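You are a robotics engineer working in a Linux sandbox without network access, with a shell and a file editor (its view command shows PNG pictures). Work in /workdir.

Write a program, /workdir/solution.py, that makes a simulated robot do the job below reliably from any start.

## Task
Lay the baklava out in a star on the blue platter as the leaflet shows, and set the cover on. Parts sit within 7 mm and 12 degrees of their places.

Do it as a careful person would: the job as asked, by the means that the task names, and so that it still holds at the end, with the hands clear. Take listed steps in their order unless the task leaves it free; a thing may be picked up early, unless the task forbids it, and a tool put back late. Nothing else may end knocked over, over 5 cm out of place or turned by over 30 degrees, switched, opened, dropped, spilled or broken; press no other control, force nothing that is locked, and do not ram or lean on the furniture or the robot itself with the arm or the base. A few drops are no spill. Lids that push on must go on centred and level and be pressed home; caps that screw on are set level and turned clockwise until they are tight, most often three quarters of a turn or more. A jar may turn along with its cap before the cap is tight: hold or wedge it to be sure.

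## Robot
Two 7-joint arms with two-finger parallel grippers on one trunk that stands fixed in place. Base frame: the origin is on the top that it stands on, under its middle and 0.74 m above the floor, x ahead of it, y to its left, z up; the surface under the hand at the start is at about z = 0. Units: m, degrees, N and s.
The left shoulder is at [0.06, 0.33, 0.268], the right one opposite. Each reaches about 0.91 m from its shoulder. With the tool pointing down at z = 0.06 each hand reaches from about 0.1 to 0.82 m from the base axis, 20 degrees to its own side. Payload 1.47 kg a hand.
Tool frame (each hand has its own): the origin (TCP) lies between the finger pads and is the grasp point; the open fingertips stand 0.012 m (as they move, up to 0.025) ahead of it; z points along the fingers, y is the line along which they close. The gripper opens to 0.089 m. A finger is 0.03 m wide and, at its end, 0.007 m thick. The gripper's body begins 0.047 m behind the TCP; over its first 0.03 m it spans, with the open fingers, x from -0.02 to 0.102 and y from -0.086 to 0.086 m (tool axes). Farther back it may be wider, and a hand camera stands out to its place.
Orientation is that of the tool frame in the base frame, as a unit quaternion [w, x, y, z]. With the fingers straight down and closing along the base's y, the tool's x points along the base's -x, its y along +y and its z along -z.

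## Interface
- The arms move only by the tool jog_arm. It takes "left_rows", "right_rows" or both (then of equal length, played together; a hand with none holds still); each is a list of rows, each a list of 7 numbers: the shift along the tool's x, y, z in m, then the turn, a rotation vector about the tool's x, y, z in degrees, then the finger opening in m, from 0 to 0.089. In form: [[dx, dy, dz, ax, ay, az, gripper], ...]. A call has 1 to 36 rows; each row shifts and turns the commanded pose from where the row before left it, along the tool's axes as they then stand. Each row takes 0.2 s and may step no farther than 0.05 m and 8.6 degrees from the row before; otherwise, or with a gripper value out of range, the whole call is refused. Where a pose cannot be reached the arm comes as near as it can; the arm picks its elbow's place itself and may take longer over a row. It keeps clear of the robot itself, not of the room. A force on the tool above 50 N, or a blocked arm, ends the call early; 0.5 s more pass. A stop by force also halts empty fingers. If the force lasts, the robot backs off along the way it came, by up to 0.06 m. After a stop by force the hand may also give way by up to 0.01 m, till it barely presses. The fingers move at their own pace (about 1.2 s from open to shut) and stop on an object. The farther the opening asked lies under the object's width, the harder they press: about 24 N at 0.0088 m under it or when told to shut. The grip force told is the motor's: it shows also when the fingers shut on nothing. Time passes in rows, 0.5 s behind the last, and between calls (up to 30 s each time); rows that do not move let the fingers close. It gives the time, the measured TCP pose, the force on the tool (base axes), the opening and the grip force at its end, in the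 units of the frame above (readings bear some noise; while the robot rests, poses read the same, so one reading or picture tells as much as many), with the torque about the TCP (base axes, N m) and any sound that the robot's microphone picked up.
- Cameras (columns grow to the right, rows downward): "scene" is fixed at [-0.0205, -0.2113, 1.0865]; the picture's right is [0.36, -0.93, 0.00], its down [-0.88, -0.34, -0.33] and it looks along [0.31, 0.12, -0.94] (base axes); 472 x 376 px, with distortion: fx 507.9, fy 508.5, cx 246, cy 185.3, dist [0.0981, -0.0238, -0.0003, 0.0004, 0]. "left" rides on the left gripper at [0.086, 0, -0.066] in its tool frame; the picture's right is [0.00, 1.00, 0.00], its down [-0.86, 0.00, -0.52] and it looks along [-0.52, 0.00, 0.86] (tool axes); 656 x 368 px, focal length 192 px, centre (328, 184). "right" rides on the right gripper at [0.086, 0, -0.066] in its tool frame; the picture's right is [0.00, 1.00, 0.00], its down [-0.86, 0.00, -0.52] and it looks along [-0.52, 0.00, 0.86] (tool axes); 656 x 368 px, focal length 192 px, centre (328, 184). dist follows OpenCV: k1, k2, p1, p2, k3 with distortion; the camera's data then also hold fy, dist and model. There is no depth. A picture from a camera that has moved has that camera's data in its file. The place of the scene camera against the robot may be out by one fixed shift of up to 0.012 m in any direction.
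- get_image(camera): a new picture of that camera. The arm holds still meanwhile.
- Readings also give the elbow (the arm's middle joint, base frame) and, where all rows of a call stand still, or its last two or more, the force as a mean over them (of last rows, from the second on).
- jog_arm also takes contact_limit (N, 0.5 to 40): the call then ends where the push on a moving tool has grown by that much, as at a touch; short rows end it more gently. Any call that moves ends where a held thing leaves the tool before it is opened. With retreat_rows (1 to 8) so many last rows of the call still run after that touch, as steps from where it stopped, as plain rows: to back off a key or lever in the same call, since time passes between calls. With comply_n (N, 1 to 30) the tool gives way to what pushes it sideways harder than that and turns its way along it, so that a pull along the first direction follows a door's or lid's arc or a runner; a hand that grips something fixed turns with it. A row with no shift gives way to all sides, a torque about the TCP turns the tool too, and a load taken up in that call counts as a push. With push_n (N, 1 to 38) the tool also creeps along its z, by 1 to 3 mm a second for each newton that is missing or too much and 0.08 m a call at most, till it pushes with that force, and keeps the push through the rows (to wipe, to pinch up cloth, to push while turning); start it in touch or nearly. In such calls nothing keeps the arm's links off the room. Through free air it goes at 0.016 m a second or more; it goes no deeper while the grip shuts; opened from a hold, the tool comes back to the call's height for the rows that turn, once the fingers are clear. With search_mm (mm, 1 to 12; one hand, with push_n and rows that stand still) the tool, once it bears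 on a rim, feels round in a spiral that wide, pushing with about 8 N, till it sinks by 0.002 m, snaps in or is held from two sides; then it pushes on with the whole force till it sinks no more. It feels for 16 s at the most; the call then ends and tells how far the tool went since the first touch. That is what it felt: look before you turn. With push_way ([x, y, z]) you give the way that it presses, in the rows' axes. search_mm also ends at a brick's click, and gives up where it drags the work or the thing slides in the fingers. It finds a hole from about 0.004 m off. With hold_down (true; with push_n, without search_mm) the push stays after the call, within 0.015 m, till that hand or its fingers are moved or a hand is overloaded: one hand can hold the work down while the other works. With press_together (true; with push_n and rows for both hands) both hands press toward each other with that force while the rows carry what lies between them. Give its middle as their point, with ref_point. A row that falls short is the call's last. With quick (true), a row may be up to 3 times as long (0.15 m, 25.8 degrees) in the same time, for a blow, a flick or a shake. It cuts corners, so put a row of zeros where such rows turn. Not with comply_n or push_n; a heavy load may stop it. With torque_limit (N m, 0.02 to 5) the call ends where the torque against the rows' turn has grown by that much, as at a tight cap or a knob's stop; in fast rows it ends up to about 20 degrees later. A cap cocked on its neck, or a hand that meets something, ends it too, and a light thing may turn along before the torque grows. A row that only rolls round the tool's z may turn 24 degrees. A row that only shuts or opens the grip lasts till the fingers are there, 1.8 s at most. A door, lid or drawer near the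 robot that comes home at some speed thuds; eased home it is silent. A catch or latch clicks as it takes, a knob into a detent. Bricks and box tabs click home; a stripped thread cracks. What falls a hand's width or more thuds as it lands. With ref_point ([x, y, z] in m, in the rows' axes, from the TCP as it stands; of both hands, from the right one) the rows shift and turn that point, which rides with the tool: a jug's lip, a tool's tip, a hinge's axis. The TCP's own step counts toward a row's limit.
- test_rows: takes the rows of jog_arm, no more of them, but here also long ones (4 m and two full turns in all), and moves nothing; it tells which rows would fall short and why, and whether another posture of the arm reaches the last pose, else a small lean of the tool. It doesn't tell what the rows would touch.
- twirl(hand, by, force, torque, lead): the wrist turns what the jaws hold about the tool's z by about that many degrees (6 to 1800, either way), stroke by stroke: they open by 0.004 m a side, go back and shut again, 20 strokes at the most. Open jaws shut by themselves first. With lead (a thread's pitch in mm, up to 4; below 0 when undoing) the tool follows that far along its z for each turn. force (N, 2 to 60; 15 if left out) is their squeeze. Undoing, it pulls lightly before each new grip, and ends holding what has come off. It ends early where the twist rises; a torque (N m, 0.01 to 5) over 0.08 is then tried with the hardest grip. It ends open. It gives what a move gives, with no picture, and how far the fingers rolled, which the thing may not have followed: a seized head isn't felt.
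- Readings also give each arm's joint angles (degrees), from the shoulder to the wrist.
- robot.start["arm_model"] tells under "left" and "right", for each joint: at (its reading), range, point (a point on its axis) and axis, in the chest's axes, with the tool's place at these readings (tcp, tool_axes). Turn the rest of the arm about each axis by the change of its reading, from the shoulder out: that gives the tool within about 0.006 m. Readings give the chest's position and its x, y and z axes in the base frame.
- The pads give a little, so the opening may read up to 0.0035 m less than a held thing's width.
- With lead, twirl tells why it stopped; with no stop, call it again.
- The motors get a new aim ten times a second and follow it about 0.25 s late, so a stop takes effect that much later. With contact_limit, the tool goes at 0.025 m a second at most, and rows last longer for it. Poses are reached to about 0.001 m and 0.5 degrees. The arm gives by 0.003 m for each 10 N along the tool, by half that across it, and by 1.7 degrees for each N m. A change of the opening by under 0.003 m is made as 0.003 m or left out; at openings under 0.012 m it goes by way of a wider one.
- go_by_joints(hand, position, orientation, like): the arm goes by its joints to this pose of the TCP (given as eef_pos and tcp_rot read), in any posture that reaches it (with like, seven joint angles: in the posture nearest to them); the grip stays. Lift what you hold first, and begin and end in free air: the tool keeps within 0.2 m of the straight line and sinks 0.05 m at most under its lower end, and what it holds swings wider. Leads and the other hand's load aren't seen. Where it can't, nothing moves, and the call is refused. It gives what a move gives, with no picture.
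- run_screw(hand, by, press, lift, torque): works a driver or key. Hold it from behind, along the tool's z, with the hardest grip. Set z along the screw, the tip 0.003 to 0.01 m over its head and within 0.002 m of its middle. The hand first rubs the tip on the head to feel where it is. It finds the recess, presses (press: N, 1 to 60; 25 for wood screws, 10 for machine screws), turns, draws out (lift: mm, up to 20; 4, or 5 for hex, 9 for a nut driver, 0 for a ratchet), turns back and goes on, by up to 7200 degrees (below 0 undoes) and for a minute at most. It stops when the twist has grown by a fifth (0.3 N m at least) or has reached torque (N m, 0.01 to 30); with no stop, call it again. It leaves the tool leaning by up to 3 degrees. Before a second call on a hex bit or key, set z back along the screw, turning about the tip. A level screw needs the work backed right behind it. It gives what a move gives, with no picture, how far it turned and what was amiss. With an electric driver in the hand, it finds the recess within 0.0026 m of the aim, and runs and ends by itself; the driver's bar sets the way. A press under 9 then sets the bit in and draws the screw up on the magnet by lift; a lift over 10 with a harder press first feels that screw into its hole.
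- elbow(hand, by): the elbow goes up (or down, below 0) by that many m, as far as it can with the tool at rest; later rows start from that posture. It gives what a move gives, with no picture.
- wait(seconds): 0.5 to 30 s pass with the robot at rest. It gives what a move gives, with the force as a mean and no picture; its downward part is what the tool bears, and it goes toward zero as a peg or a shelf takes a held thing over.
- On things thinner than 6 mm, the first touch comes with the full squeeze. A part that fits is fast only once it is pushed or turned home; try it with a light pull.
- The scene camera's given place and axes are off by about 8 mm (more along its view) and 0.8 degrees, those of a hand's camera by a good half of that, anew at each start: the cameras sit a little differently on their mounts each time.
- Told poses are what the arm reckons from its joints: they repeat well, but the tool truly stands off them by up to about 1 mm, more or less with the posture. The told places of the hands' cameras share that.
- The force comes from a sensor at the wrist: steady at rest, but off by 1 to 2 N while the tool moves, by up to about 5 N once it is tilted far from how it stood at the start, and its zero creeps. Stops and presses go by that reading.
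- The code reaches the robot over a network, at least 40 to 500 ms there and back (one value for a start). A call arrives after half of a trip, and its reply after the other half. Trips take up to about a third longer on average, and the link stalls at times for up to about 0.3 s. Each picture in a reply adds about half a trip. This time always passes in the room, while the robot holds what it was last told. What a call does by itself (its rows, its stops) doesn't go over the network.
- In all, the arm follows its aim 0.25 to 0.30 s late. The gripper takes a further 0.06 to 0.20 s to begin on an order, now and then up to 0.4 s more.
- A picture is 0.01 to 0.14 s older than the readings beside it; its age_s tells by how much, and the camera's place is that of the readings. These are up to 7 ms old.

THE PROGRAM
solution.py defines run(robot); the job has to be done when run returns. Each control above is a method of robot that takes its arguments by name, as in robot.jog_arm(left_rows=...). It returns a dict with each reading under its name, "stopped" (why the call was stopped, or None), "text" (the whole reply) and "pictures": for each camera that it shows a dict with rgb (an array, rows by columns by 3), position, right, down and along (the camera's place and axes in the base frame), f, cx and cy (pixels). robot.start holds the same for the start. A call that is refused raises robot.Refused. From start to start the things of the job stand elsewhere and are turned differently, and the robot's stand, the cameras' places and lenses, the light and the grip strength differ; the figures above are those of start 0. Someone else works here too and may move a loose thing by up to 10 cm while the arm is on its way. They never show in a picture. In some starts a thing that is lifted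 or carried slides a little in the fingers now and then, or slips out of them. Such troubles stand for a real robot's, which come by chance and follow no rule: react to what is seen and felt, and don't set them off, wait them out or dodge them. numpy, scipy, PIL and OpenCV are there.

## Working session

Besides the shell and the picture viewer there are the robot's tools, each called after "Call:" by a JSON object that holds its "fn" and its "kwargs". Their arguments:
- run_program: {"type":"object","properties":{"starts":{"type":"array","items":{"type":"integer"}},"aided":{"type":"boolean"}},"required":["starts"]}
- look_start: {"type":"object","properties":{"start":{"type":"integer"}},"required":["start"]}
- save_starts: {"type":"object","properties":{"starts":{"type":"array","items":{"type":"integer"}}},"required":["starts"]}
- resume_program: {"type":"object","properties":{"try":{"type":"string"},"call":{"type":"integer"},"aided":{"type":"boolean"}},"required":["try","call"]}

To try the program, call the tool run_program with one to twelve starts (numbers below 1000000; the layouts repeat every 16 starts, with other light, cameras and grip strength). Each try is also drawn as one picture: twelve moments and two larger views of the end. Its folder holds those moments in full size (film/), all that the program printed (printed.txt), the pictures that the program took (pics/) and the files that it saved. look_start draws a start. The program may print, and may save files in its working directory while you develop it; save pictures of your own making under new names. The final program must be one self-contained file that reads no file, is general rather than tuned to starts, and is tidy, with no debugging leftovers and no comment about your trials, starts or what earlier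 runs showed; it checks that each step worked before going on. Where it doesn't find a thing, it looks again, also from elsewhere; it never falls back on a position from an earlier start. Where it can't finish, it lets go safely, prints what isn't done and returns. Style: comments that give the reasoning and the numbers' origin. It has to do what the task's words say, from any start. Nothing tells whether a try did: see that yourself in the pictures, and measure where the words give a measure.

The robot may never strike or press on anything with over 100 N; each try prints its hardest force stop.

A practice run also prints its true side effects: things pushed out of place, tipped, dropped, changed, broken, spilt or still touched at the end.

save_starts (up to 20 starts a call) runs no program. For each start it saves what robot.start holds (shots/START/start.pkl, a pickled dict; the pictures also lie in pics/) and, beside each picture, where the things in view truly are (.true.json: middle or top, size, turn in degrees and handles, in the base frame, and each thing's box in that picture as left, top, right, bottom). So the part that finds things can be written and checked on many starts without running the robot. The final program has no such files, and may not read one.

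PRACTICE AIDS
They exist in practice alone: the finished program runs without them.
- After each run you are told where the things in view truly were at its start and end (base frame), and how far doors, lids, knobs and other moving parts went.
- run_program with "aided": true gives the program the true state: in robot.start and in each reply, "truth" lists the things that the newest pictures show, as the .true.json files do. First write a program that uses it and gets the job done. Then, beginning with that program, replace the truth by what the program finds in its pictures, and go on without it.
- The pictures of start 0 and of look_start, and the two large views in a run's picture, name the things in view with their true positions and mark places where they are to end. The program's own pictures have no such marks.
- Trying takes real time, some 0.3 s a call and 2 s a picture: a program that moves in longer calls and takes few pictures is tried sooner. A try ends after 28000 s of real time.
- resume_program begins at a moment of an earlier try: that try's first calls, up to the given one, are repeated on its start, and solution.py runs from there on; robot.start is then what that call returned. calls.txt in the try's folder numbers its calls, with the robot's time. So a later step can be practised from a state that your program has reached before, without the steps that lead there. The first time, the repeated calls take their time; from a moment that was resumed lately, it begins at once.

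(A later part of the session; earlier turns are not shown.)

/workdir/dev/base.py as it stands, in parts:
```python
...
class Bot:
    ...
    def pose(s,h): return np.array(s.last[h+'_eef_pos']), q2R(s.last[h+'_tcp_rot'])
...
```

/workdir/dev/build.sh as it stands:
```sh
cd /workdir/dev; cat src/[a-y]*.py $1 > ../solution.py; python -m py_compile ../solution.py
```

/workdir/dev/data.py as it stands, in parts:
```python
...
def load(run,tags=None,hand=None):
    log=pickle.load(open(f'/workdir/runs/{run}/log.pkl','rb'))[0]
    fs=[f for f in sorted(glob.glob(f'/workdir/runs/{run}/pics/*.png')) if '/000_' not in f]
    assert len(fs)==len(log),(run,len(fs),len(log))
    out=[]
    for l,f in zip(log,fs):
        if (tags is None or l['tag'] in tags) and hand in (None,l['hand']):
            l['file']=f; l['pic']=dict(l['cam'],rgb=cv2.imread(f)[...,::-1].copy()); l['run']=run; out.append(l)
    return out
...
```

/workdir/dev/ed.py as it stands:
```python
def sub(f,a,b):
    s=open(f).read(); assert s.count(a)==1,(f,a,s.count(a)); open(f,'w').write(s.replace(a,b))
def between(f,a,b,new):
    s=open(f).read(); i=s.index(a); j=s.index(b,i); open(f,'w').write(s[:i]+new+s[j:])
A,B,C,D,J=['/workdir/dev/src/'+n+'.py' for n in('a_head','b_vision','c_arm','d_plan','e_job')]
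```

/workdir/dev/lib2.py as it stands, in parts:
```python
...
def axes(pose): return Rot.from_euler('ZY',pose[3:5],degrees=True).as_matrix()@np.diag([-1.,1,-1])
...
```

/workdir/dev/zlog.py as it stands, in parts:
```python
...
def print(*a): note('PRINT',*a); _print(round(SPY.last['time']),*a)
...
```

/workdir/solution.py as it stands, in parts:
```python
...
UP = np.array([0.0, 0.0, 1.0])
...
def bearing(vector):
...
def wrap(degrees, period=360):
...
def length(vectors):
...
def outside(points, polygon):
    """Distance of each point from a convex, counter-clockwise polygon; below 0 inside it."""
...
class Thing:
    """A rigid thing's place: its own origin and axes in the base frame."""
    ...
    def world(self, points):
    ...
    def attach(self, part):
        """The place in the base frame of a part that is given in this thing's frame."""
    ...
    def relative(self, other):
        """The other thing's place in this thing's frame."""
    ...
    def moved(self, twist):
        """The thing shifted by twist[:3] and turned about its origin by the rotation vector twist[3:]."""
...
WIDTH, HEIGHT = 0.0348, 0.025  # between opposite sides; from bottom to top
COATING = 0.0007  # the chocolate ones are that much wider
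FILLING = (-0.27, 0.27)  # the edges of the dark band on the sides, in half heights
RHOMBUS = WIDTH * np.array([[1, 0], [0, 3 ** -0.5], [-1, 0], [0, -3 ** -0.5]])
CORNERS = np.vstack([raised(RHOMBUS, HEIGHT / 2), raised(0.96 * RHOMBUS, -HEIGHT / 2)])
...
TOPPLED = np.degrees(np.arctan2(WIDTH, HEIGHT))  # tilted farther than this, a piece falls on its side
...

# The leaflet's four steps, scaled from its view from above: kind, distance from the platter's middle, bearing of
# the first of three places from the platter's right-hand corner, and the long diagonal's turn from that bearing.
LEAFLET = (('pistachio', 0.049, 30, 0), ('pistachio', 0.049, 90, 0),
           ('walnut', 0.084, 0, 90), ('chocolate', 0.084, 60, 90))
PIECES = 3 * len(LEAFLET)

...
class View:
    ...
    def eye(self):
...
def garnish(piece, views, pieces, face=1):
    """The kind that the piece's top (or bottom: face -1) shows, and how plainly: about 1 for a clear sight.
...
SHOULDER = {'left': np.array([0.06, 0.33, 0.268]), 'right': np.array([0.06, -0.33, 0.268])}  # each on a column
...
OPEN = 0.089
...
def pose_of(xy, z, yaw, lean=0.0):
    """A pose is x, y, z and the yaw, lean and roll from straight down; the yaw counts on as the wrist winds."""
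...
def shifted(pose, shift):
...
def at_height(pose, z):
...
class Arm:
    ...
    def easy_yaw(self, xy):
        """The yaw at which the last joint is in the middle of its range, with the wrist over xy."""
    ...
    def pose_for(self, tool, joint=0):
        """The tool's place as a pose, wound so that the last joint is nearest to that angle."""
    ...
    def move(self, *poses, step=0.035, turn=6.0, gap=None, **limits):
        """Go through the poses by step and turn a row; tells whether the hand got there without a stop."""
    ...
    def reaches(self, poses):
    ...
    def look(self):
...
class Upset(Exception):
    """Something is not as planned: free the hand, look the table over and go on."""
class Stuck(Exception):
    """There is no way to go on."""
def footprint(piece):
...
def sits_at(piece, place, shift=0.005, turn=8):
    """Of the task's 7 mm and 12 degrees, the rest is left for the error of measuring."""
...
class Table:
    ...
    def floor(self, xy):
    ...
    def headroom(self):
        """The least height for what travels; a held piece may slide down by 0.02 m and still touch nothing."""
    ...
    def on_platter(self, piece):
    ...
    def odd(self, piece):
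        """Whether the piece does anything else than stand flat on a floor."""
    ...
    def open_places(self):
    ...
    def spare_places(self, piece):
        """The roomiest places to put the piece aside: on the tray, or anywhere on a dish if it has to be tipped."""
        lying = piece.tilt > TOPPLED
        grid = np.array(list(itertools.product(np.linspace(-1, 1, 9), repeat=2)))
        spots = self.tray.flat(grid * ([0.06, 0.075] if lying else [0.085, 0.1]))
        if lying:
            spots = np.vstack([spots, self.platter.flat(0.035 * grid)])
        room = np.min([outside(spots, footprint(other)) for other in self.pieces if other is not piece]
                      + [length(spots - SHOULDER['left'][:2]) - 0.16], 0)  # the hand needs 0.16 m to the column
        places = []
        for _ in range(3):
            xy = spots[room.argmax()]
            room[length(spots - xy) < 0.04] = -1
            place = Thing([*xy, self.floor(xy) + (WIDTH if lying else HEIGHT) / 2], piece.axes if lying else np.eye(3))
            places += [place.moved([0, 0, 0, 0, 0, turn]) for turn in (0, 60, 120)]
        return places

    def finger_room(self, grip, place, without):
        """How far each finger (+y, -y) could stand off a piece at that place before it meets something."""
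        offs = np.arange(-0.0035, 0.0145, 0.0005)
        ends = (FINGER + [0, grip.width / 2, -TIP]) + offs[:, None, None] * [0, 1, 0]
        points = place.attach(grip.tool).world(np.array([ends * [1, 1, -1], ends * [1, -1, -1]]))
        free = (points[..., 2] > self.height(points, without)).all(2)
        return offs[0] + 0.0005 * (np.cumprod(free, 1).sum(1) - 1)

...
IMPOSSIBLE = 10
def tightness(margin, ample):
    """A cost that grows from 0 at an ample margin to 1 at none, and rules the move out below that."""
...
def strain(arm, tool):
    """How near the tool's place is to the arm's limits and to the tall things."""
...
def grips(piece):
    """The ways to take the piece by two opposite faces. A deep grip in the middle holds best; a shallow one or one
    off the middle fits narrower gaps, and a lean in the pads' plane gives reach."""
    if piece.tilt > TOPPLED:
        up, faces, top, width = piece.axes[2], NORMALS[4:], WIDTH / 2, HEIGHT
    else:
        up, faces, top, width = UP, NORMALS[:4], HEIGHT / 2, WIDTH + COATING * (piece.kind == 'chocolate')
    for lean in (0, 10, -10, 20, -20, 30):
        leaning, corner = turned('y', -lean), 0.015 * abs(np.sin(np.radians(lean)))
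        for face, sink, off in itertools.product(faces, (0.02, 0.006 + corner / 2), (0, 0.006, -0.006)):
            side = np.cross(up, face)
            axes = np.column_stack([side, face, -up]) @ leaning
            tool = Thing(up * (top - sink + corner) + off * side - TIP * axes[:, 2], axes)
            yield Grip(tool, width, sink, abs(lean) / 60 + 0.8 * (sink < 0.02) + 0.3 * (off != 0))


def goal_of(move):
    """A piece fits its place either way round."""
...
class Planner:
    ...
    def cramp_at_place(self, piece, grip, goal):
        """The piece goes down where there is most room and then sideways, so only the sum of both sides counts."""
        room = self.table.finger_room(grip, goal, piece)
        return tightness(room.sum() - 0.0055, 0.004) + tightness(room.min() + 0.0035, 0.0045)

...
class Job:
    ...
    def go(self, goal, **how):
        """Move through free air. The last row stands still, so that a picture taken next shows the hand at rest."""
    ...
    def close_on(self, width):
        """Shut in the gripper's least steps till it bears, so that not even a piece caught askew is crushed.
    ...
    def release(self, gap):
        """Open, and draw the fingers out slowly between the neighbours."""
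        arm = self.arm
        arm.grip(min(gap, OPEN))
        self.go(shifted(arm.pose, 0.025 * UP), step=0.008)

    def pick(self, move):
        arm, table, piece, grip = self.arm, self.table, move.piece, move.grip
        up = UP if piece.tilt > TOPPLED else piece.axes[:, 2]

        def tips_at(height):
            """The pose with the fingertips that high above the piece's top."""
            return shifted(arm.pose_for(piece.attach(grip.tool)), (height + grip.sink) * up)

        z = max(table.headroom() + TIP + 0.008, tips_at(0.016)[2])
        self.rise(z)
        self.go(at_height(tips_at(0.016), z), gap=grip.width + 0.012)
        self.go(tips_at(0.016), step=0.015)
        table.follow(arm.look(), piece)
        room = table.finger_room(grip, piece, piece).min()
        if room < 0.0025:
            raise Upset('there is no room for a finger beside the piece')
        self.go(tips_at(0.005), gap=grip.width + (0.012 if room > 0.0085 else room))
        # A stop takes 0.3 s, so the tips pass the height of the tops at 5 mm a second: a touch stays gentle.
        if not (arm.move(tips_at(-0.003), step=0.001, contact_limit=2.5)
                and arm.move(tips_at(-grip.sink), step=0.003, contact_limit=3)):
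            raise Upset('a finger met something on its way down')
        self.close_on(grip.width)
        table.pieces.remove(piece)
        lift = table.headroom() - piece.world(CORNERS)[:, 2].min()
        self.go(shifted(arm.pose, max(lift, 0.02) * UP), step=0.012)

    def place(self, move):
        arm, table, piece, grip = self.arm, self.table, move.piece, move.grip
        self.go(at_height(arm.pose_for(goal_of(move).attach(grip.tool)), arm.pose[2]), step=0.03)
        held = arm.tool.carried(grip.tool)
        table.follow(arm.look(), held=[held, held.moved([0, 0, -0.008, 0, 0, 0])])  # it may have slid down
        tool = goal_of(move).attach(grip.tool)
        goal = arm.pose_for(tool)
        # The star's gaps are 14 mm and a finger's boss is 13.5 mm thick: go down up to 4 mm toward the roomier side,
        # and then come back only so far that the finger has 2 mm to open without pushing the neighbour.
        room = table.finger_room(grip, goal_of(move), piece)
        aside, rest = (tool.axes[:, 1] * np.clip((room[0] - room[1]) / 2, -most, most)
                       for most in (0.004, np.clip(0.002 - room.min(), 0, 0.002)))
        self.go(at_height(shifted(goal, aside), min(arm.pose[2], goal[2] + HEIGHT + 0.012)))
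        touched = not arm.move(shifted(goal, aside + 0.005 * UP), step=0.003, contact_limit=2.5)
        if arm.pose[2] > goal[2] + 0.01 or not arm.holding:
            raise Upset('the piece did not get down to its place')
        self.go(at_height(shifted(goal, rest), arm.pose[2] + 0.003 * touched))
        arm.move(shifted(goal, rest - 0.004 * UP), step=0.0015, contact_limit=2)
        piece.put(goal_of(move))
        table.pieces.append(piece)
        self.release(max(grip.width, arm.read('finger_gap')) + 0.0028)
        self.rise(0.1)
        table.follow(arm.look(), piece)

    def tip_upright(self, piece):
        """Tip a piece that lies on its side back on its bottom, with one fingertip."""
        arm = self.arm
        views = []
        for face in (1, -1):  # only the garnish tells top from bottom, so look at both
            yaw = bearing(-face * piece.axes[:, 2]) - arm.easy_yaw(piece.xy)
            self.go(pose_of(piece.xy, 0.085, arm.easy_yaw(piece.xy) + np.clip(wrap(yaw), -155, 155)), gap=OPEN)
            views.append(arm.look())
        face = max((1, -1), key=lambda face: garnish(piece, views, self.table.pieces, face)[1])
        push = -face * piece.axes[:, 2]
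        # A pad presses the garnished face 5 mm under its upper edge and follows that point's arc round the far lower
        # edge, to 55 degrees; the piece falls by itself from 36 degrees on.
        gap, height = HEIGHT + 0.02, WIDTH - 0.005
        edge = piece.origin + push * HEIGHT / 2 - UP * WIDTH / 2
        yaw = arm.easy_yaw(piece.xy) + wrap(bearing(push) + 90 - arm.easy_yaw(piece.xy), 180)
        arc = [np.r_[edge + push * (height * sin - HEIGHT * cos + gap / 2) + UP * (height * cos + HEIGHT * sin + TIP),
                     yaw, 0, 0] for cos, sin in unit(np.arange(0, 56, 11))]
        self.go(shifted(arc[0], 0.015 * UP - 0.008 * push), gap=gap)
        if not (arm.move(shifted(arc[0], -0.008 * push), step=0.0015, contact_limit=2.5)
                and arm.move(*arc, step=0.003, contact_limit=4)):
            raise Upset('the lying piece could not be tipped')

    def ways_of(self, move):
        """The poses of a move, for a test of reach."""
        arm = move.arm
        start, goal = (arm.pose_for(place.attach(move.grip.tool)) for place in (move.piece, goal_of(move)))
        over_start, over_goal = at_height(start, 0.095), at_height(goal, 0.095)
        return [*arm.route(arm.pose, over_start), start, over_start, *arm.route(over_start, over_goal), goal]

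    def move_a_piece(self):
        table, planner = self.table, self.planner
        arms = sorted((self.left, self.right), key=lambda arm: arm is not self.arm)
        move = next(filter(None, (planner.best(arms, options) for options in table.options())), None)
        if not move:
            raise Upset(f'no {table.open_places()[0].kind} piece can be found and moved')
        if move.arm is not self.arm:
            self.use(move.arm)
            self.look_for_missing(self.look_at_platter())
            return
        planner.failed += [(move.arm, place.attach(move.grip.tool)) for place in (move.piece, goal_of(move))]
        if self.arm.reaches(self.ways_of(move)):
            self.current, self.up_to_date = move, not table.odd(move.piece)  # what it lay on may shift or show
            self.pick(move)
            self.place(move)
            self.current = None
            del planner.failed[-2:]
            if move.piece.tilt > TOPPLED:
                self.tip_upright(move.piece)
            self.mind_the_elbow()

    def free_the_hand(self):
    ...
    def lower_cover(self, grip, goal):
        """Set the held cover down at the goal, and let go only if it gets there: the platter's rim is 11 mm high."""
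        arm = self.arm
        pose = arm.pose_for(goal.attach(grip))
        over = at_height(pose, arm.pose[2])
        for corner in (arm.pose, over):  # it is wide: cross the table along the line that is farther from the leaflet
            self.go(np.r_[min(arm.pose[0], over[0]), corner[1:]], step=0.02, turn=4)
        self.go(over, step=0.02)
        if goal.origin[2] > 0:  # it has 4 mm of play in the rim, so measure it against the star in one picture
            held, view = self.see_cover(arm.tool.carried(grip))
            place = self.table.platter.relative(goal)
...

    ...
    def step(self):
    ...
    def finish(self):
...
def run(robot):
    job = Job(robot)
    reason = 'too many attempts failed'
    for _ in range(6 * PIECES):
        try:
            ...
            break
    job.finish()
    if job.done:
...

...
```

View /workdir/tmp/a.png

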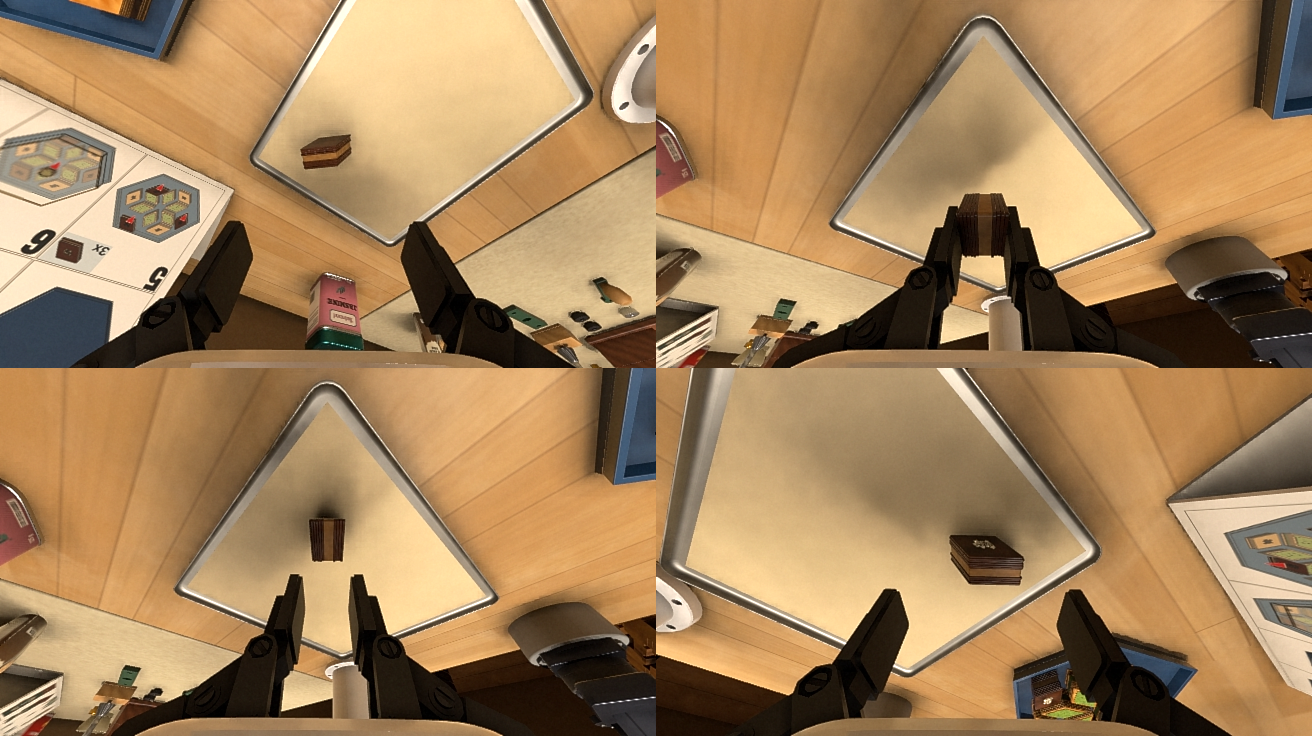

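```bash
cd /workdir/dev; sed -i "s|sorted(glob.glob(f'/workdir/runs/{run}/pics/\*.png'))|sorted(glob.glob(f'/workdir/runs/{run}/pics/*.png'),key=lambda f:int(f.split('/')[-1].split('_')[0]))|" data.py; python - <<'E'
from ed import *
sub(A,"COATING = 0.0007  # the chocolate ones are that much wider\n","COATING, GARNISH = 0.0007, 0.0013  # chocolate adds that much to the width, the garnish that much to the height\n")
sub(D,"NORMALS[4:], WIDTH / 2, HEIGHT\n","NORMALS[4:], WIDTH / 2, HEIGHT + GARNISH\n")
sub(D,'''        for face, sink, off in itertools.product(faces, (0.02, 0.006 + corner / 2), (0, 0.006, -0.006)):
''','''        sinks = ((0.02, 0), (0.014, 0.5), (0.006 + corner / 2, 1.5))  # each with its cost
        for face, (sink, cost), off in itertools.product(faces, sinks, (0, 0.006, -0.006)):
''')
sub(D,"abs(lean) / 60 + 0.8 * (sink < 0.02) + 0.3 * (off != 0))","cost + abs(lean) / 60 + 0.3 * (off != 0))")
sub(D,"np.arange(-0.0035, 0.0145, 0.0005)","np.arange(-0.006, 0.0145, 0.0005)")
sub(D,"tightness(room.min() + 0.0035, 0.0045)","tightness(room.min() + 0.0055, 0.0065)")
between(D,"        room = np.min([outside(spots","    def finger_room",'''        # The hand needs 0.16 m to the column, and more to tip a piece: that is done sideways, where nothing is tall.
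        room = np.min([outside(spots, footprint(other)) for other in self.pieces if other is not piece]
                      + [spots[:, 0] - 0.21 if lying else length(spots - SHOULDER['left'][:2]) - 0.16], 0)
        turns = np.array([90, 70, 110]) - bearing(piece.axes[:, 2]) if lying else (0, 60, 120)
        places = []
        for _ in range(3):
            xy = spots[room.argmax()]
            room[length(spots - xy) < 0.04] = -1
            place = Thing([*xy, self.floor(xy) + (WIDTH if lying else HEIGHT) / 2], piece.axes if lying else np.eye(3))
            places += [place.moved([0, 0, 0, 0, 0, turn]) for turn in turns]
        return places

''')
sub(J,'''        self.go(shifted(arm.pose, 0.025 * UP), step=0.008)

    def pick(self, move):
        arm, table, piece, grip = self.arm, self.table, move.piece, move.grip
''','''        self.go(shifted(arm.pose, -0.025 * arm.tool.axes[:, 2]), step=0.008)

    def grasp(self, piece, grip):
        arm, table = self.arm, self.table
''')
sub(J,'''        self.close_on(grip.width)
        table.pieces.remove(piece)
        lift = table.headroom() - piece.world(CORNERS)[:, 2].min()
        self.go(shifted(arm.pose, max(lift, 0.02) * UP), step=0.012)
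''','''        self.close_on(grip.width)

    def pick(self, move):
        self.grasp(move.piece, move.grip)
        self.table.pieces.remove(move.piece)
        lift = self.table.headroom() - move.piece.world(CORNERS)[:, 2].min()
        self.go(shifted(self.arm.pose, max(lift, 0.02) * UP), step=0.012)
''')
between(J,"        # The star's gaps are 14 mm","        self.go(at_height(shifted(goal, aside)",'''        # The star's gaps are 14 mm and a finger's boss is 13.5 mm thick: go down with 3.5 mm to spare on the tighter
        # side, and then come back only so far that the finger has 2 mm to open without pushing the neighbour.
        room = table.finger_room(grip, goal_of(move), piece)
        aside, rest = (tool.axes[:, 1] * np.clip((room[0] - room[1]) / 2, -most, most)
                       for most in (max(0.0035 - room.min(), 0), np.clip(0.002 - room.min(), 0, 0.002)))
''')
between(J,"    def tip_upright","    def ways_of",'''    def tip_upright(self, piece):
        """Tip a piece that lies on its side back on its bottom."""
        arm = self.arm
        views = []
        for face in (1, -1):  # only the garnish tells top from bottom, so look at both
            yaw = bearing(-face * piece.axes[:, 2]) - arm.easy_yaw(piece.xy)
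            self.go(pose_of(piece.xy, 0.085, arm.easy_yaw(piece.xy) + np.clip(wrap(yaw), -140, 140)), gap=OPEN)
            views.append(arm.look())
        face = max((1, -1), key=lambda face: garnish(piece, views, self.table.pieces, face)[1])
        grip = min(grips(piece), key=lambda grip: IMPOSSIBLE * grip.cost + strain(arm, piece.attach(grip.tool)))
        self.grasp(piece, grip)
        # The hand rolls it by 46 degrees round its bottom's lower edge; from 36 degrees on it sinks down by itself.
        bottom = -face * piece.axes[:, 2]
        edge = Thing(piece.origin + bottom * HEIGHT / 2 - UP * WIDTH / 2, np.eye(3))
        tool = edge.relative(piece.attach(grip.tool))
        arc = [arm.pose_for(edge.moved([0, 0, 0.0015, *angle * np.cross(UP, bottom)]).attach(tool))
               for angle in np.linspace(0, 46, 13)]
        tipped = arm.reaches(arc) and arm.move(*arc, contact_limit=6)  # the force's zero shifts by 5 N with the tilt
        self.release(grip.width + 0.003)
        self.go(at_height(arc[0], 0.12))
        if not tipped:
            raise Upset('the lying piece could not be tipped')

''')
sub(J,'''            del planner.failed[-2:]
            if move.piece.tilt > TOPPLED:
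                self.tip_upright(move.piece)
''','''            if move.piece.tilt > TOPPLED:
                self.tip_upright(move.piece)
            del planner.failed[-2:]
''')
between(J,"        for corner in (arm.pose, over):","        self.go(over, step=0.02)",'''        # It is 0.25 m wide: it passes between column and leaflet at 0.33 m out, or farther if both its ends are.
        lane = max(min(arm.pose[0], over[0]), 0.33)
        for corner in (arm.pose, over):
            self.go(np.r_[min(corner[0], lane), corner[1:]], step=0.02, turn=4)
''')
between(J,"    reason = 'too many","    job.finish()",'''    reason, fewest, patience = 'too many attempts failed', PIECES, PATIENCE
    while patience and not job.done:
        try:
            job.step()
        except (Upset, robot.Refused) as upset:
            print(f'Looking again: {upset}.')
            job.up_to_date = False
        except Stuck as stuck:
            reason = stuck
            break
        patience -= 1
        if job.table.places and len(job.table.open_places()) < fewest:
            fewest, patience = len(job.table.open_places()), PATIENCE
''')
sub(J,"from the platter\n\n\nclass","from the platter\nPATIENCE = 24  # steps without progress before giving up; making good a mishap takes two to five\n\n\nclass")
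E
cat >> zlog.py <<'E'
import os
STOP_AFTER=None
_mp=Job.move_a_piece
def _mp2(self):
    global STOP_AFTER
    if STOP_AFTER is not None:
        t=self.table
        if len(t.pieces)==12 and not any(t.odd(p) or t.on_platter(p) and not any(sits_at(p,q) for q in t.places) for p in t.pieces): raise Stuck('tidy')
        STOP_AFTER-=1
        if STOP_AFTER<0: raise Stuck('enough')
    _mp(self)
Job.move_a_piece=_mp2
E
sh build.sh zlog.py; echo "STOP_AFTER=2" >> ../solution.py; grep " 720\.[0-9] s" /workdir/runs/024_start10/calls.txt
```

```text
347 720.2 s jog_arm
```

```bash
cd /workdir/dev; ls; cat build.sh; wc -l src/*; cat src/a_head.py src/b_vision.py
```

```text
aided1.py
aided2.py
base.py
build.sh
calls.py
data.py
e1.py
e2.py
e3.py
e4.py
e5.py
e6.py
e7.py
e8.py
ed.py
edit1.py
elb.py
hist.py
judge.py
kin.py
leaf.py
lib2.py
mess.py
mont.py
mounts.pkl
src
src_old
t1.py
t10.py
t11.py
t12.py
t13.py
t14.py
t15.py
t16.py
t17.py
t18.py
t19.py
t2.py
t20.py
t21.py
t22.py
t23.py
t24.py
t3.py
t4.py
t5.py
t6.py
t7.py
t8.py
t9.py
tl.py
v0.py
x1.py
zlog.py
cd /workdir/dev; cat src/[a-y]*.py $1 > ../solution.py; python -m py_compile ../solution.py
  158 src/a_head.py
  343 src/b_vision.py
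  134 src/c_arm.py
  279 src/d_plan.py
  405 src/e_job.py
 1319 total
"""Lay twelve baklava out in a star on the platter, step by step as on the leaflet, and set the cover on.

Everything is found with the hand cameras, by fitting the things' known shapes to edges in the pictures. The
program keeps a plan of the table, picks each move from it and checks the plan in a close picture before every
grasp, before every release and after it. Whenever something is not as expected, it frees the hand, looks the
table over again and goes on from what it finds. Units are m, degrees and N.
"""
import itertools
from collections import namedtuple
from contextlib import suppress

import cv2
import numpy as np
from scipy.ndimage import gaussian_filter1d, maximum_filter, maximum_filter1d
from scipy.optimize import least_squares
from scipy.spatial import ConvexHull
from scipy.spatial.transform import Rotation as Rot

# ---------------------------------------------------------------------------------------------------- geometry

UP = np.array([0.0, 0.0, 1.0])


def unit(degrees):
    return np.stack([np.cos(np.radians(degrees)), np.sin(np.radians(degrees))], -1)


def bearing(vector):
    return np.degrees(np.arctan2(vector[1], vector[0]))


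def wrap(degrees, period=360):
    return (degrees + period / 2) % period - period / 2


def length(vectors):
    return np.linalg.norm(vectors, axis=-1)


def turned(order, angles):
    return Rot.from_euler(order, angles, degrees=True).as_matrix()


def raised(points, z):
    """Points of the plane, put at the height z."""
    return np.concatenate([points, np.zeros_like(points[..., :1]) + z], -1)


def along(starts, ends, count, margin):
    """count points on each line from start to end, and the line's direction at each."""
    share = np.linspace(margin, 1 - margin, count)[:, None]
    way = (ends - starts)[:, None]
    points = starts[:, None] + share * way
    return points.reshape(-1, starts.shape[1]), np.repeat(way[:, 0] / length(way), count, 0)


def around(corners, count, margin=0.1):
    """The same for the sides of a polygon."""
    return along(corners, np.roll(corners, -1, 0), count, margin)


def hexagon(apothem):
    return apothem / np.cos(np.pi / 6) * unit(60 * np.arange(6))


def rectangle(x, y):
    return np.array([[x, y], [-x, y], [-x, -y], [x, -y]]) / 2


def outside(points, polygon):
    """Distance of each point from a convex, counter-clockwise polygon; below 0 inside it."""
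    side = np.roll(polygon, -1, 0) - polygon
    rel = points[..., None, :2] - polygon
    share = np.clip((rel * side).sum(-1) / (side ** 2).sum(-1), 0, 1)
    distance = length(rel - share[..., None] * side).min(-1)
    within = (side[:, 0] * rel[..., 1] >= side[:, 1] * rel[..., 0]).all(-1)
    return np.where(within, -distance, distance)


class Thing:
    """A rigid thing's place: its own origin and axes in the base frame."""

    def __init__(self, origin, axes, kind=None):
        self.origin, self.axes, self.kind = np.array(origin, float), axes, kind

    @property
    def xy(self):
        return self.origin[:2]

    @property
    def yaw(self):
        return bearing(self.axes[:, 0])

    @property
    def tilt(self):
        return np.degrees(np.arccos(np.clip(self.axes[2, 2], -1, 1)))

    def world(self, points):
        return self.origin + points @ self.axes.T

    def local(self, points):
        return (points - self.origin) @ self.axes

    def flat(self, polygon):
        return self.world(raised(polygon, 0))[:, :2]

    def attach(self, part):
        """The place in the base frame of a part that is given in this thing's frame."""
        return Thing(self.world(part.origin), self.axes @ part.axes, part.kind)

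    def relative(self, other):
        """The other thing's place in this thing's frame."""
        return Thing(self.local(other.origin), self.axes.T @ other.axes, other.kind)

    def carried(self, grip):
        """The place of what this tool holds, given the tool's place in that thing's frame."""
        return self.attach(grip.relative(Thing([0, 0, 0], np.eye(3))))

    def moved(self, twist):
        """The thing shifted by twist[:3] and turned about its origin by the rotation vector twist[3:]."""
        turn = Rot.from_rotvec(twist[3:], degrees=True).as_matrix()
        return Thing(self.origin + twist[:3], turn @ self.axes, self.kind)

    def put(self, place):
        self.origin, self.axes = place.origin, place.axes


def standing(xy, z, yaw, kind=None):
    return Thing([*xy, z], turned('z', yaw), kind)


# ------------------------------------------------------------------------------- the things' shapes, as measured

# A piece is a 60 degree rhombus that narrows a little downward. Its origin is its middle, x its long diagonal.
KINDS = ('pistachio', 'walnut', 'chocolate')
WIDTH, HEIGHT = 0.0348, 0.025  # between opposite sides; from bottom to top
COATING, GARNISH = 0.0007, 0.0013  # chocolate adds that much to the width, the garnish that much to the height
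FILLING = (-0.27, 0.27)  # the edges of the dark band on the sides, in half heights
RHOMBUS = WIDTH * np.array([[1, 0], [0, 3 ** -0.5], [-1, 0], [0, -3 ** -0.5]])
CORNERS = np.vstack([raised(RHOMBUS, HEIGHT / 2), raised(0.96 * RHOMBUS, -HEIGHT / 2)])
NORMALS = np.vstack([raised(unit(np.array([60, 120, 240, 300])), 0), UP, -UP])  # four sides, top, bottom
DEPTHS = (CORNERS @ NORMALS.T).max(0)
EDGES = np.array([edge for i, j in enumerate((1, 2, 3, 0))  # each as its two corners and its two faces
                  for edge in ((i, j, i, 4), (i + 4, j + 4, i, 5), (j, j + 4, i, j))])
TOPPLED = np.degrees(np.arctan2(WIDTH, HEIGHT))  # tilted farther than this, a piece falls on its side

# Dishes and the cover have their origin in the middle of their underside.
Dish = namedtuple('Dish', 'outline floor rim wall')  # floor and rim are heights, wall is the rim's width
PLATTER = Dish(hexagon(0.1185), 0.007, 0.018, 0.006)
TRAY = Dish(rectangle(0.27, 0.30), 0.004, 0.012, 0.012)
COVER, COVER_BARS = hexagon(0.1067), (0.002, 0.052)  # the middle lines of its two gold frames
KNOB_WIDTH, KNOB_TOP = 0.030, 0.083

# The leaflet's four steps, scaled from its view from above: kind, distance from the platter's middle, bearing of
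# the first of three places from the platter's right-hand corner, and the long diagonal's turn from that bearing.
LEAFLET = (('pistachio', 0.049, 30, 0), ('pistachio', 0.049, 90, 0),
           ('walnut', 0.084, 0, 90), ('chocolate', 0.084, 60, 90))
PIECES = 3 * len(LEAFLET)

# ------------------------------------------------------------------------------------------------------ seeing

# Steps in which a shape is moved to fit it. Each moves a piece's corners by about 1 mm, which is about a pixel.
ANY_WAY = np.diag([0.001, 0.001, 0.001, 2.5, 2.5, 2.5])
SLIDE, ROCK = ANY_WAY[[0, 1, 5]], ANY_WAY[[2, 3, 4]]
BROAD = np.array([1, 1, 1, 0.2, 0.2, 0.2])  # dishes and cover are five times as wide, so they turn by less
MOUNT_PLAY = np.array([0.005, 0.005, 0.005, 0.5, 0.5, 0.5])  # the stated error of a hand camera's place
THERE, PLAINLY = 0.42, 0.56  # a thing has 0.6 to 0.8 of its lines met where it is, and about 0.3 where it isn't
FAINT = 0.04  # a change of 4 % a pixel counts as half an edge; wood grain and noise stay under it


class View:
    """A hand camera's picture, with what is needed to compare it with a shape.

    mount is the correction to the camera's told place (shift and turn); tool and gap say where the fingers are.
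    """

    def __init__(self, picture, mount, tool, gap):
        self.told = Thing(picture['position'], Rot.from_matrix(np.column_stack(
            [picture['right'], picture['down'], picture['along']])).as_matrix())
        self.mount, self.tool, self.focal = mount, tool, picture['f']
        self.middle = np.array([picture['cx'], picture['cy']]) - 0.5
        self.rgb = cv2.GaussianBlur(np.float32(picture['rgb']), (0, 0), 0.8)
        self.edges = edge_field(self.rgb)
        # The gripper's body fills the lowest 36 rows; a box for the pad and one for the links cover each finger.
        self.free = np.zeros(self.rgb.shape[:2], np.float32)
        self.free[3:-36, 3:-3] = 1
        for side in (1, -1):
            for wide, tip in ((0.016, 0.026), (0.05, -0.022)):
                box = itertools.product((-0.017, 0.017), side * (gap / 2 + np.array([-0.001, wide])), (-0.06, tip))
                hull = cv2.convexHull(np.int32(self.project(tool.world(np.array(list(box))))))
                cv2.fillConvexPoly(self.free, hull, 0)

    @property
    def eye(self):
        return self.told.world(self.mount[:3])

    def project(self, points, mount=None):
        mount = self.mount if mount is None else mount
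        seen = (self.told.local(points) - mount[:3]) @ Rot.from_rotvec(mount[3:], degrees=True).as_matrix()
        return self.middle + self.focal * seen[..., :2] / np.maximum(seen[..., 2:], 0.005)

    def shows(self, points):
        return sample(self.free, self.project(points)[None])[0] > 0.99

    def overlooks(self, points):
        """Whether the points are seen within 54 degrees of straight down; flatter sights measure badly."""
        return length(self.eye - points) < 1.7 * (self.eye - points)[..., 2]

    def across(self, points, directions):
        """Where these points of lines show, and the picture's direction across each line."""
        pixels = self.project(points)
        way = self.project(points + 0.001 * directions) - pixels
        return pixels, way[:, ::-1] * [-1, 1] / (length(way)[:, None] + 1e-9)

    def edge_profile(self, pixels, normals, offsets):
        """How strong an edge with that normal is at each offset (px) along the normal."""
        field = sample(self.edges, pixels[:, None] + offsets[:, None] * normals[:, None])
        x, y = normals.T[..., None]
        return np.maximum(field[..., 0] * (x * x - y * y) + field[..., 1] * 2 * x * y, 0)

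    def gold_profile(self, pixels, normals, offsets):
        """Likewise, how much yellower than its surroundings a stripe of 3 to 8 px is: a bar of the cover."""
        _, green, blue = sample(self.rgb, pixels[:, None] + offsets[:, None] * normals[:, None]).transpose(2, 0, 1)
        gold = (green - blue) / (green + blue + 10)
        beside = gaussian_filter1d(gold, 3, axis=1)
        return np.maximum(beside - np.maximum(np.roll(beside, 12, 1), np.roll(beside, -12, 1)), 0)


def sample(image, pixels):
    return cv2.remap(image, np.float32(pixels), None, cv2.INTER_LINEAR)


def edge_field(rgb):
    """Edges of brightness and colour as vectors of twice their angle, so that dark-light equals light-dark.

    They are divided by the local brightness, which takes out shadows and the camera's exposure.
    """
    light = cv2.GaussianBlur(rgb.mean(2), (0, 0), 4)[..., None] + 15
    mixed = rgb @ np.float32([[0.33, 0.8, -0.6], [0.33, 0, 1.2], [0.33, -0.8, -0.6]])  # grey, red-blue, green
    gx, gy = (cv2.Sobel(mixed, -1, *way, scale=1 / 8) / light for way in ((1, 0), (0, 1)))
    strength = np.sqrt((gx ** 2 + gy ** 2).sum(2, keepdims=True)) + 1e-6
    return np.dstack([(gx ** 2 - gy ** 2).sum(2), (2 * gx * gy).sum(2)]) / strength


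def pivoted(motions, height):
    """The same motions, turning about a point that high above the thing's origin: its top, which shows best."""
    return np.hstack([motions[:, :3] + np.cross(height * UP, np.radians(motions[:, 3:])), motions[:, 3:]])


def fit(thing, views, lines, motions, search, trace=View.edge_profile):
    """Move a thing by a mix of the motions till its lines(thing, view) lie on edges in the views.

    All mixes of up to search steps are tried, then the best is refined. Gives the thing and the share of its lines
    that was met; fewer than 35 points in sight count as partly missed.
    """
    offsets = np.arange(-20, 20.1, 0.5)

    def measure():
        """The edges (0 to 1) across each point of the lines, and how far each motion shifts that point."""
        profiles, slopes = [np.zeros((0, len(offsets)))], [np.zeros((0, len(motions)))]
        for view in views:
            points, directions = lines(thing, view)
            if len(points):
                pixels, normals = view.across(points, directions)
                shifts = [view.project(thing.moved(motion).world(thing.local(points))) - pixels for motion in motions]
                profiles.append(trace(view, pixels, normals, offsets))
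                slopes.append((shifts * normals).sum(2).T)
        strength = np.vstack(profiles) ** 2
        return strength / (maximum_filter1d(strength, 7, axis=1) + FAINT ** 2), np.vstack(slopes)

    def met(steps):
        index = np.clip(np.rint(2 * (steps @ slope.T - offsets[0])).astype(int), 0, len(offsets) - 1)
        return profile[np.arange(len(profile)), index].sum(-1) / max(len(profile), 35)

    if search:
        profile, slope = measure()
        mixes = np.array(list(itertools.product(range(-search, search + 1), repeat=len(motions))))
        thing = thing.moved(mixes[met(mixes).argmax()] @ motions)
    profile, slope = measure()
    mix = np.zeros(len(motions))
    for width in np.geomspace(1.5, 0.7, 20):
        weight = profile * np.exp(-0.5 * ((offsets - (slope @ mix)[:, None]) / width) ** 2)
        mix = np.linalg.solve(slope.T * weight.sum(1) @ slope + np.eye(len(mix)), slope.T @ (weight @ offsets))
    return thing.moved(mix @ motions), met(mix)


def scan(views, z, polygon, yaws, cell, count, least=0.15):
    """Up to count places, likeliest first, where at least that share of the polygon shows at the height z.

    The pictures are laid on a map of that plane; only edges that truly lie in it coincide and add up.
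    """
    eyes = np.array([view.eye[:2] for view in views])
    xs, ys = (np.arange(low, high, cell) for low, high in zip(eyes.min(0) - 0.22, eyes.max(0) + 0.22))
    grid = raised(np.dstack(np.meshgrid(xs, ys)), z)
    field, seen = 0, 0
    for view in views:
        pixels = view.project(grid)
        valid = (sample(view.free, pixels) > 0.99) & view.overlooks(grid)
        edges = edge_field(cv2.GaussianBlur(sample(view.rgb, pixels), (0, 0), 0.6))
        field = field + edges * (valid / (length(edges) + FAINT))[..., None]
        seen = seen + valid
    field = np.float32(field / np.maximum(seen, 2)[..., None])
    half = int(length(polygon).max() / cell) + 2
    scores = []
    for yaw in yaws:
        points, ways = around(standing([0, 0], 0, yaw).flat(polygon), 60)
        kernel = np.zeros((2 * half + 1, 2 * half + 1, 2), np.float32)
        column, row = (np.rint(points / cell).astype(int) + half).T
        np.add.at(kernel, (row, column), -unit(2 * bearing(ways.T)) / len(points))
        scores.append(sum(cv2.filter2D(field[..., i], -1, kernel[..., i], borderType=cv2.BORDER_CONSTANT)
                          for i in (0, 1)))
    scores = np.array(scores)
    peaks = np.argwhere((scores == maximum_filter(scores, 7, mode='wrap')) & (scores > least))
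    peaks = sorted(map(tuple, peaks), key=lambda peak: -scores[peak])[:count]
    return [standing(grid[row, column, :2], z, yaws[k]) for k, row, column in peaks]


def hidden(view, points, pieces):
    """Which of the points lie behind one of the pieces (each sight line is cut by its six faces)."""
    behind = np.zeros(len(points), bool)
    for piece in pieces:
        near = piece.local(view.eye) @ NORMALS.T - DEPTHS - 0.001
        far = piece.local(points) @ NORMALS.T - DEPTHS - 0.001
        cut = near / (near - far + 1e-12)
        behind |= np.where(near > far, cut, 0).max(1) < np.where(near > far, 1, cut).min(1)
    return behind


def neighbours(piece, pieces):
    """The pieces near enough to hide it; one within 0.015 m is the piece itself."""
    return [other for other in pieces if 0.015 < length(other.origin - piece.origin) < 0.1]


def overlap(piece, other):
    points = other.local(piece.world(np.vstack([share * CORNERS for share in (0, 0.35, 0.7)])))
    return (points @ NORMALS.T < DEPTHS).all(1).any()


def outline(piece, view, others):
    """Points on the piece's visible edges, with their directions. The upright edges hardly show."""
    facing = piece.local(view.eye) @ NORMALS.T > DEPTHS
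    lying = piece.tilt > TOPPLED
    ends = CORNERS[EDGES[facing[EDGES[:, 2:]].any(1) & (lying | (EDGES[:, 3] > 3)), :2]]
    top = CORNERS[EDGES[::3, :2]]
    if lying:
        ends = np.vstack([ends, *(top[facing[:4]] * [0.96, 0.96, level] for level in FILLING)])
    elif piece.kind == 'pistachio':
        ends = np.vstack([ends, top * [0.78, 0.78, 1]])  # the green field's border
    points, directions = along(piece.world(ends[:, 0]), piece.world(ends[:, 1]), 10, 0.12)
    seen = view.shows(points) & ~hidden(view, points, others)
    return points[seen], directions[seen]


def fit_piece(piece, views, pieces, motions=SLIDE, search=4):
    others = neighbours(piece, pieces)
    return fit(piece, views, lambda thing, view: outline(thing, view, others), motions, search)


def garnish(piece, views, pieces, face=1):
    """The kind that the piece's top (or bottom: face -1) shows, and how plainly: about 1 for a clear sight.

    Pistachio has a field greener than its border, walnut a dark middle and chocolate a light one. Only ratios
    within the piece are used, so light and colour cast drop out; glare only weakens them, so the best views count.
    """
    rings = [around(share * RHOMBUS, 5)[0] for share in (0.13, 0.55, 0.89)]
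    points = piece.world(raised(np.vstack(rings), face * HEIGHT / 2))
    signs = []
    for view in views:
        sight = piece.local(view.eye)
        seen = view.shows(points) & ~hidden(view, points, neighbours(piece, pieces))
        if face * sight[2] > 0.45 * length(sight) and seen.mean() > 0.85:
            middle, field, border = np.log(sample(view.rgb, view.project(points).reshape(3, -1, 2)) + 5)
            greener = (np.median(field, 0) - np.median(border, 0)) @ [-1, 1, 0]
            lighter = middle[:, 1].mean() - np.median(field[:, 1])
            signs.append([greener / 0.35, -lighter / 0.4, lighter / 0.9])  # over each kind's usual contrast
    sign = np.percentile(signs, 75, axis=0) if signs else np.zeros(3)
    return KINDS[sign.argmax()], sign.max()


def settle(guess, views, floor, pieces):
    """Fit a guess at a piece; it is taken as tilted only where that fits clearly better than standing."""
    views = [view for view in views if view.overlooks(guess.origin)]
    if guess.tilt > TOPPLED:
        return fit_piece(Thing([*guess.xy, floor(guess.xy) + WIDTH / 2], guess.axes), views, pieces, search=6)
    low = guess.origin[2] < PLATTER.floor + HEIGHT / 2 + 0.002
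    piece = standing(guess.xy, floor(guess.xy) + HEIGHT / 2 if low else guess.origin[2], guess.yaw)
    piece.kind = garnish(piece, views, pieces)[0]
    level, level_score = piece, score = fit_piece(piece, views, pieces)
    if score < 0.3:
        return piece, 0
    rock = pivoted(ROCK, HEIGHT / 2)
    for motions, search in ((rock, 5), (SLIDE, 2), (rock, 5), (ANY_WAY, 0)):
        piece, score = fit_piece(piece, views, pieces, motions, search)
    if low and (score < level_score + 0.06 or piece.tilt < 6 and abs(piece.origin - level.origin)[2] < 0.004):
        piece, score = level, level_score
    piece.kind, sign = garnish(piece, views, pieces)
    possible = piece.world(CORNERS)[:, 2].min() > -0.003 and sign > 0.4
    return piece, score * possible


def find_pieces(views, floor):
    """The pieces in the views: standing, propped on a rim or a neighbour, stacked, or lying on a side."""
    yaws = np.arange(0, 180, 6)
    dish = (PLATTER.floor + TRAY.floor) / 2
    guesses = [top.moved([0, 0, -HEIGHT / 2, 0, 0, 0])
               for bottom, count in ((dish, 24), (0, 12), (dish + HEIGHT / 2, 12), (dish + HEIGHT, 4))
               for top in scan(views, bottom + HEIGHT, RHOMBUS, yaws, 0.002, count)]
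    for side in scan(views, dish + WIDTH, rectangle(0.038, HEIGHT), yaws, 0.002, 30):
        # A lying piece's middle is a quarter of a side (0.01 m) off that of its upper side, one way or the other.
        guesses += [Thing([*side.xy + 0.01 * unit(yaw), dish + WIDTH / 2], turned('ZXZ', [yaw, 90, -30]))
                    for yaw in (side.yaw, side.yaw + 180)]
    found = []
    # A true piece has about 0.7 of its edges met, a chance likeness under 0.5. The plain ones are taken first, as
    # they explain what is hidden of the others.
    for enough in (0.62, 0.55):
        for guess in guesses:
            if len(found) < PIECES and all(length(guess.origin - other.origin) > 0.02 for other in found):
                piece, score = settle(guess, views, floor, found)
                if score > enough and not any(overlap(piece, other) for other in found):
                    found.append(piece)
    return found


def rim_marks(platter, view, pieces, reach):
    """Where blue ends within reach (px) of the platter's outline: its points, their pixels and normals."""
    own, ways = around(raised(PLATTER.outline, PLATTER.rim), 20, 0.06)
    points = platter.world(own)
    pixels, normals = view.across(points, ways @ platter.axes.T)
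    offsets = np.arange(-reach, reach + 0.1, 0.25)
    colour = sample(view.rgb, pixels[:, None] + offsets[:, None] * normals[:, None])
    rise = 4 * gaussian_filter1d(colour[..., 0] - colour[..., 2], 3, axis=1, order=1)
    best = offsets[rise.argmax(1)]
    seen = view.shows(points) & ~hidden(view, points, pieces)
    good = seen & (rise.max(1) > 0.1 * colour[..., 0].max(1)) & (abs(best) < reach - 1)
    return own[good], (pixels + best[:, None] * normals)[good], normals[good], seen.sum()


def fit_platter(platter, views, pieces=(), calibrate=False):
    """The platter fitted to its blue rim, or None if under half of the rim is there.

    Seen from three sides, the rim also tells how the camera truly sits on the hand: calibrate corrects the mount.
    """
    mount, before = views[0].mount, views[0].mount.copy()

    def misses(x):
        moved, trial = platter.moved(x[:3] @ SLIDE), x[3:] * MOUNT_PLAY if calibrate else None
        return np.concatenate([((view.project(moved.world(own), trial) - pixels) * normals).sum(1)
                               for view, (own, pixels, normals, _) in zip(views, marks)])

    for reach in (14, 5):
        marks = [rim_marks(platter, view, pieces, reach) for view in views]
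        best = least_squares(lambda x: np.r_[misses(x), 0.05 * x[:3], 0.5 * x[3:]],
                             np.r_[0, 0, 0, mount / MOUNT_PLAY if calibrate else []], loss='soft_l1', f_scale=0.3).x
        share = (abs(misses(best)) < 1.5).sum() / max(sum(mark[3] for mark in marks), 50)
        platter = platter.moved(best[:3] @ SLIDE)
        if calibrate:
            mount[:] = best[3:] * MOUNT_PLAY
    if share > 0.5:
        return platter
    mount[:] = before
    return None


def find_platter(views):
    for guess in scan(views, PLATTER.rim, PLATTER.outline, np.arange(0, 60, 4), 0.004, 2):
        platter = fit_platter(standing(guess.xy, 0, guess.yaw), views, calibrate=True)
        if platter:
            return platter
    return None


def ring_lines(polygon, heights):
    """The lines, for fit, of a thing that shows as this polygon at these heights."""
    own, ways = np.hstack([around(raised(polygon, z), 12) for z in heights])

    def lines(thing, view):
        seen = view.shows(thing.world(own))
        return thing.world(own[seen]), ways[seen] @ thing.axes.T
    return lines


def find_tray(views):
    for guess in scan(views, TRAY.rim, TRAY.outline, np.arange(0, 180, 4), 0.004, 1, least=0.48):
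        return fit(standing(guess.xy, 0, guess.yaw), views, ring_lines(TRAY.outline, [TRAY.rim]), SLIDE * BROAD, 6)[0]
    return None


def fit_cover(cover, views, strides=(1,)):
    """The cover fitted to its gold frames; each stride is a round of searching with steps that many times as long."""
    lines = ring_lines(COVER, COVER_BARS)
    for stride, motions in itertools.product(strides, (SLIDE * BROAD, pivoted(ROCK * BROAD, COVER_BARS[1]))):
        cover, _ = fit(cover, views, lines, stride * motions, 5, View.gold_profile)
    return fit(cover, views, lines, ANY_WAY * BROAD, 0, View.gold_profile)


def find_cover(views):
    """The cover, be it on the table, on the platter or propped on the rim or on pieces."""
    fits = [fit_cover(standing(guess.xy, z, guess.yaw), views, (3, 2, 1)) for z in (0.003, 0.02)
            for guess in scan(views, z + COVER_BARS[1], COVER, np.arange(0, 60, 4), 0.003, 2)]
    cover, score = max(fits, key=lambda one: one[1], default=(None, 0))
    return cover if score > THERE else None
```

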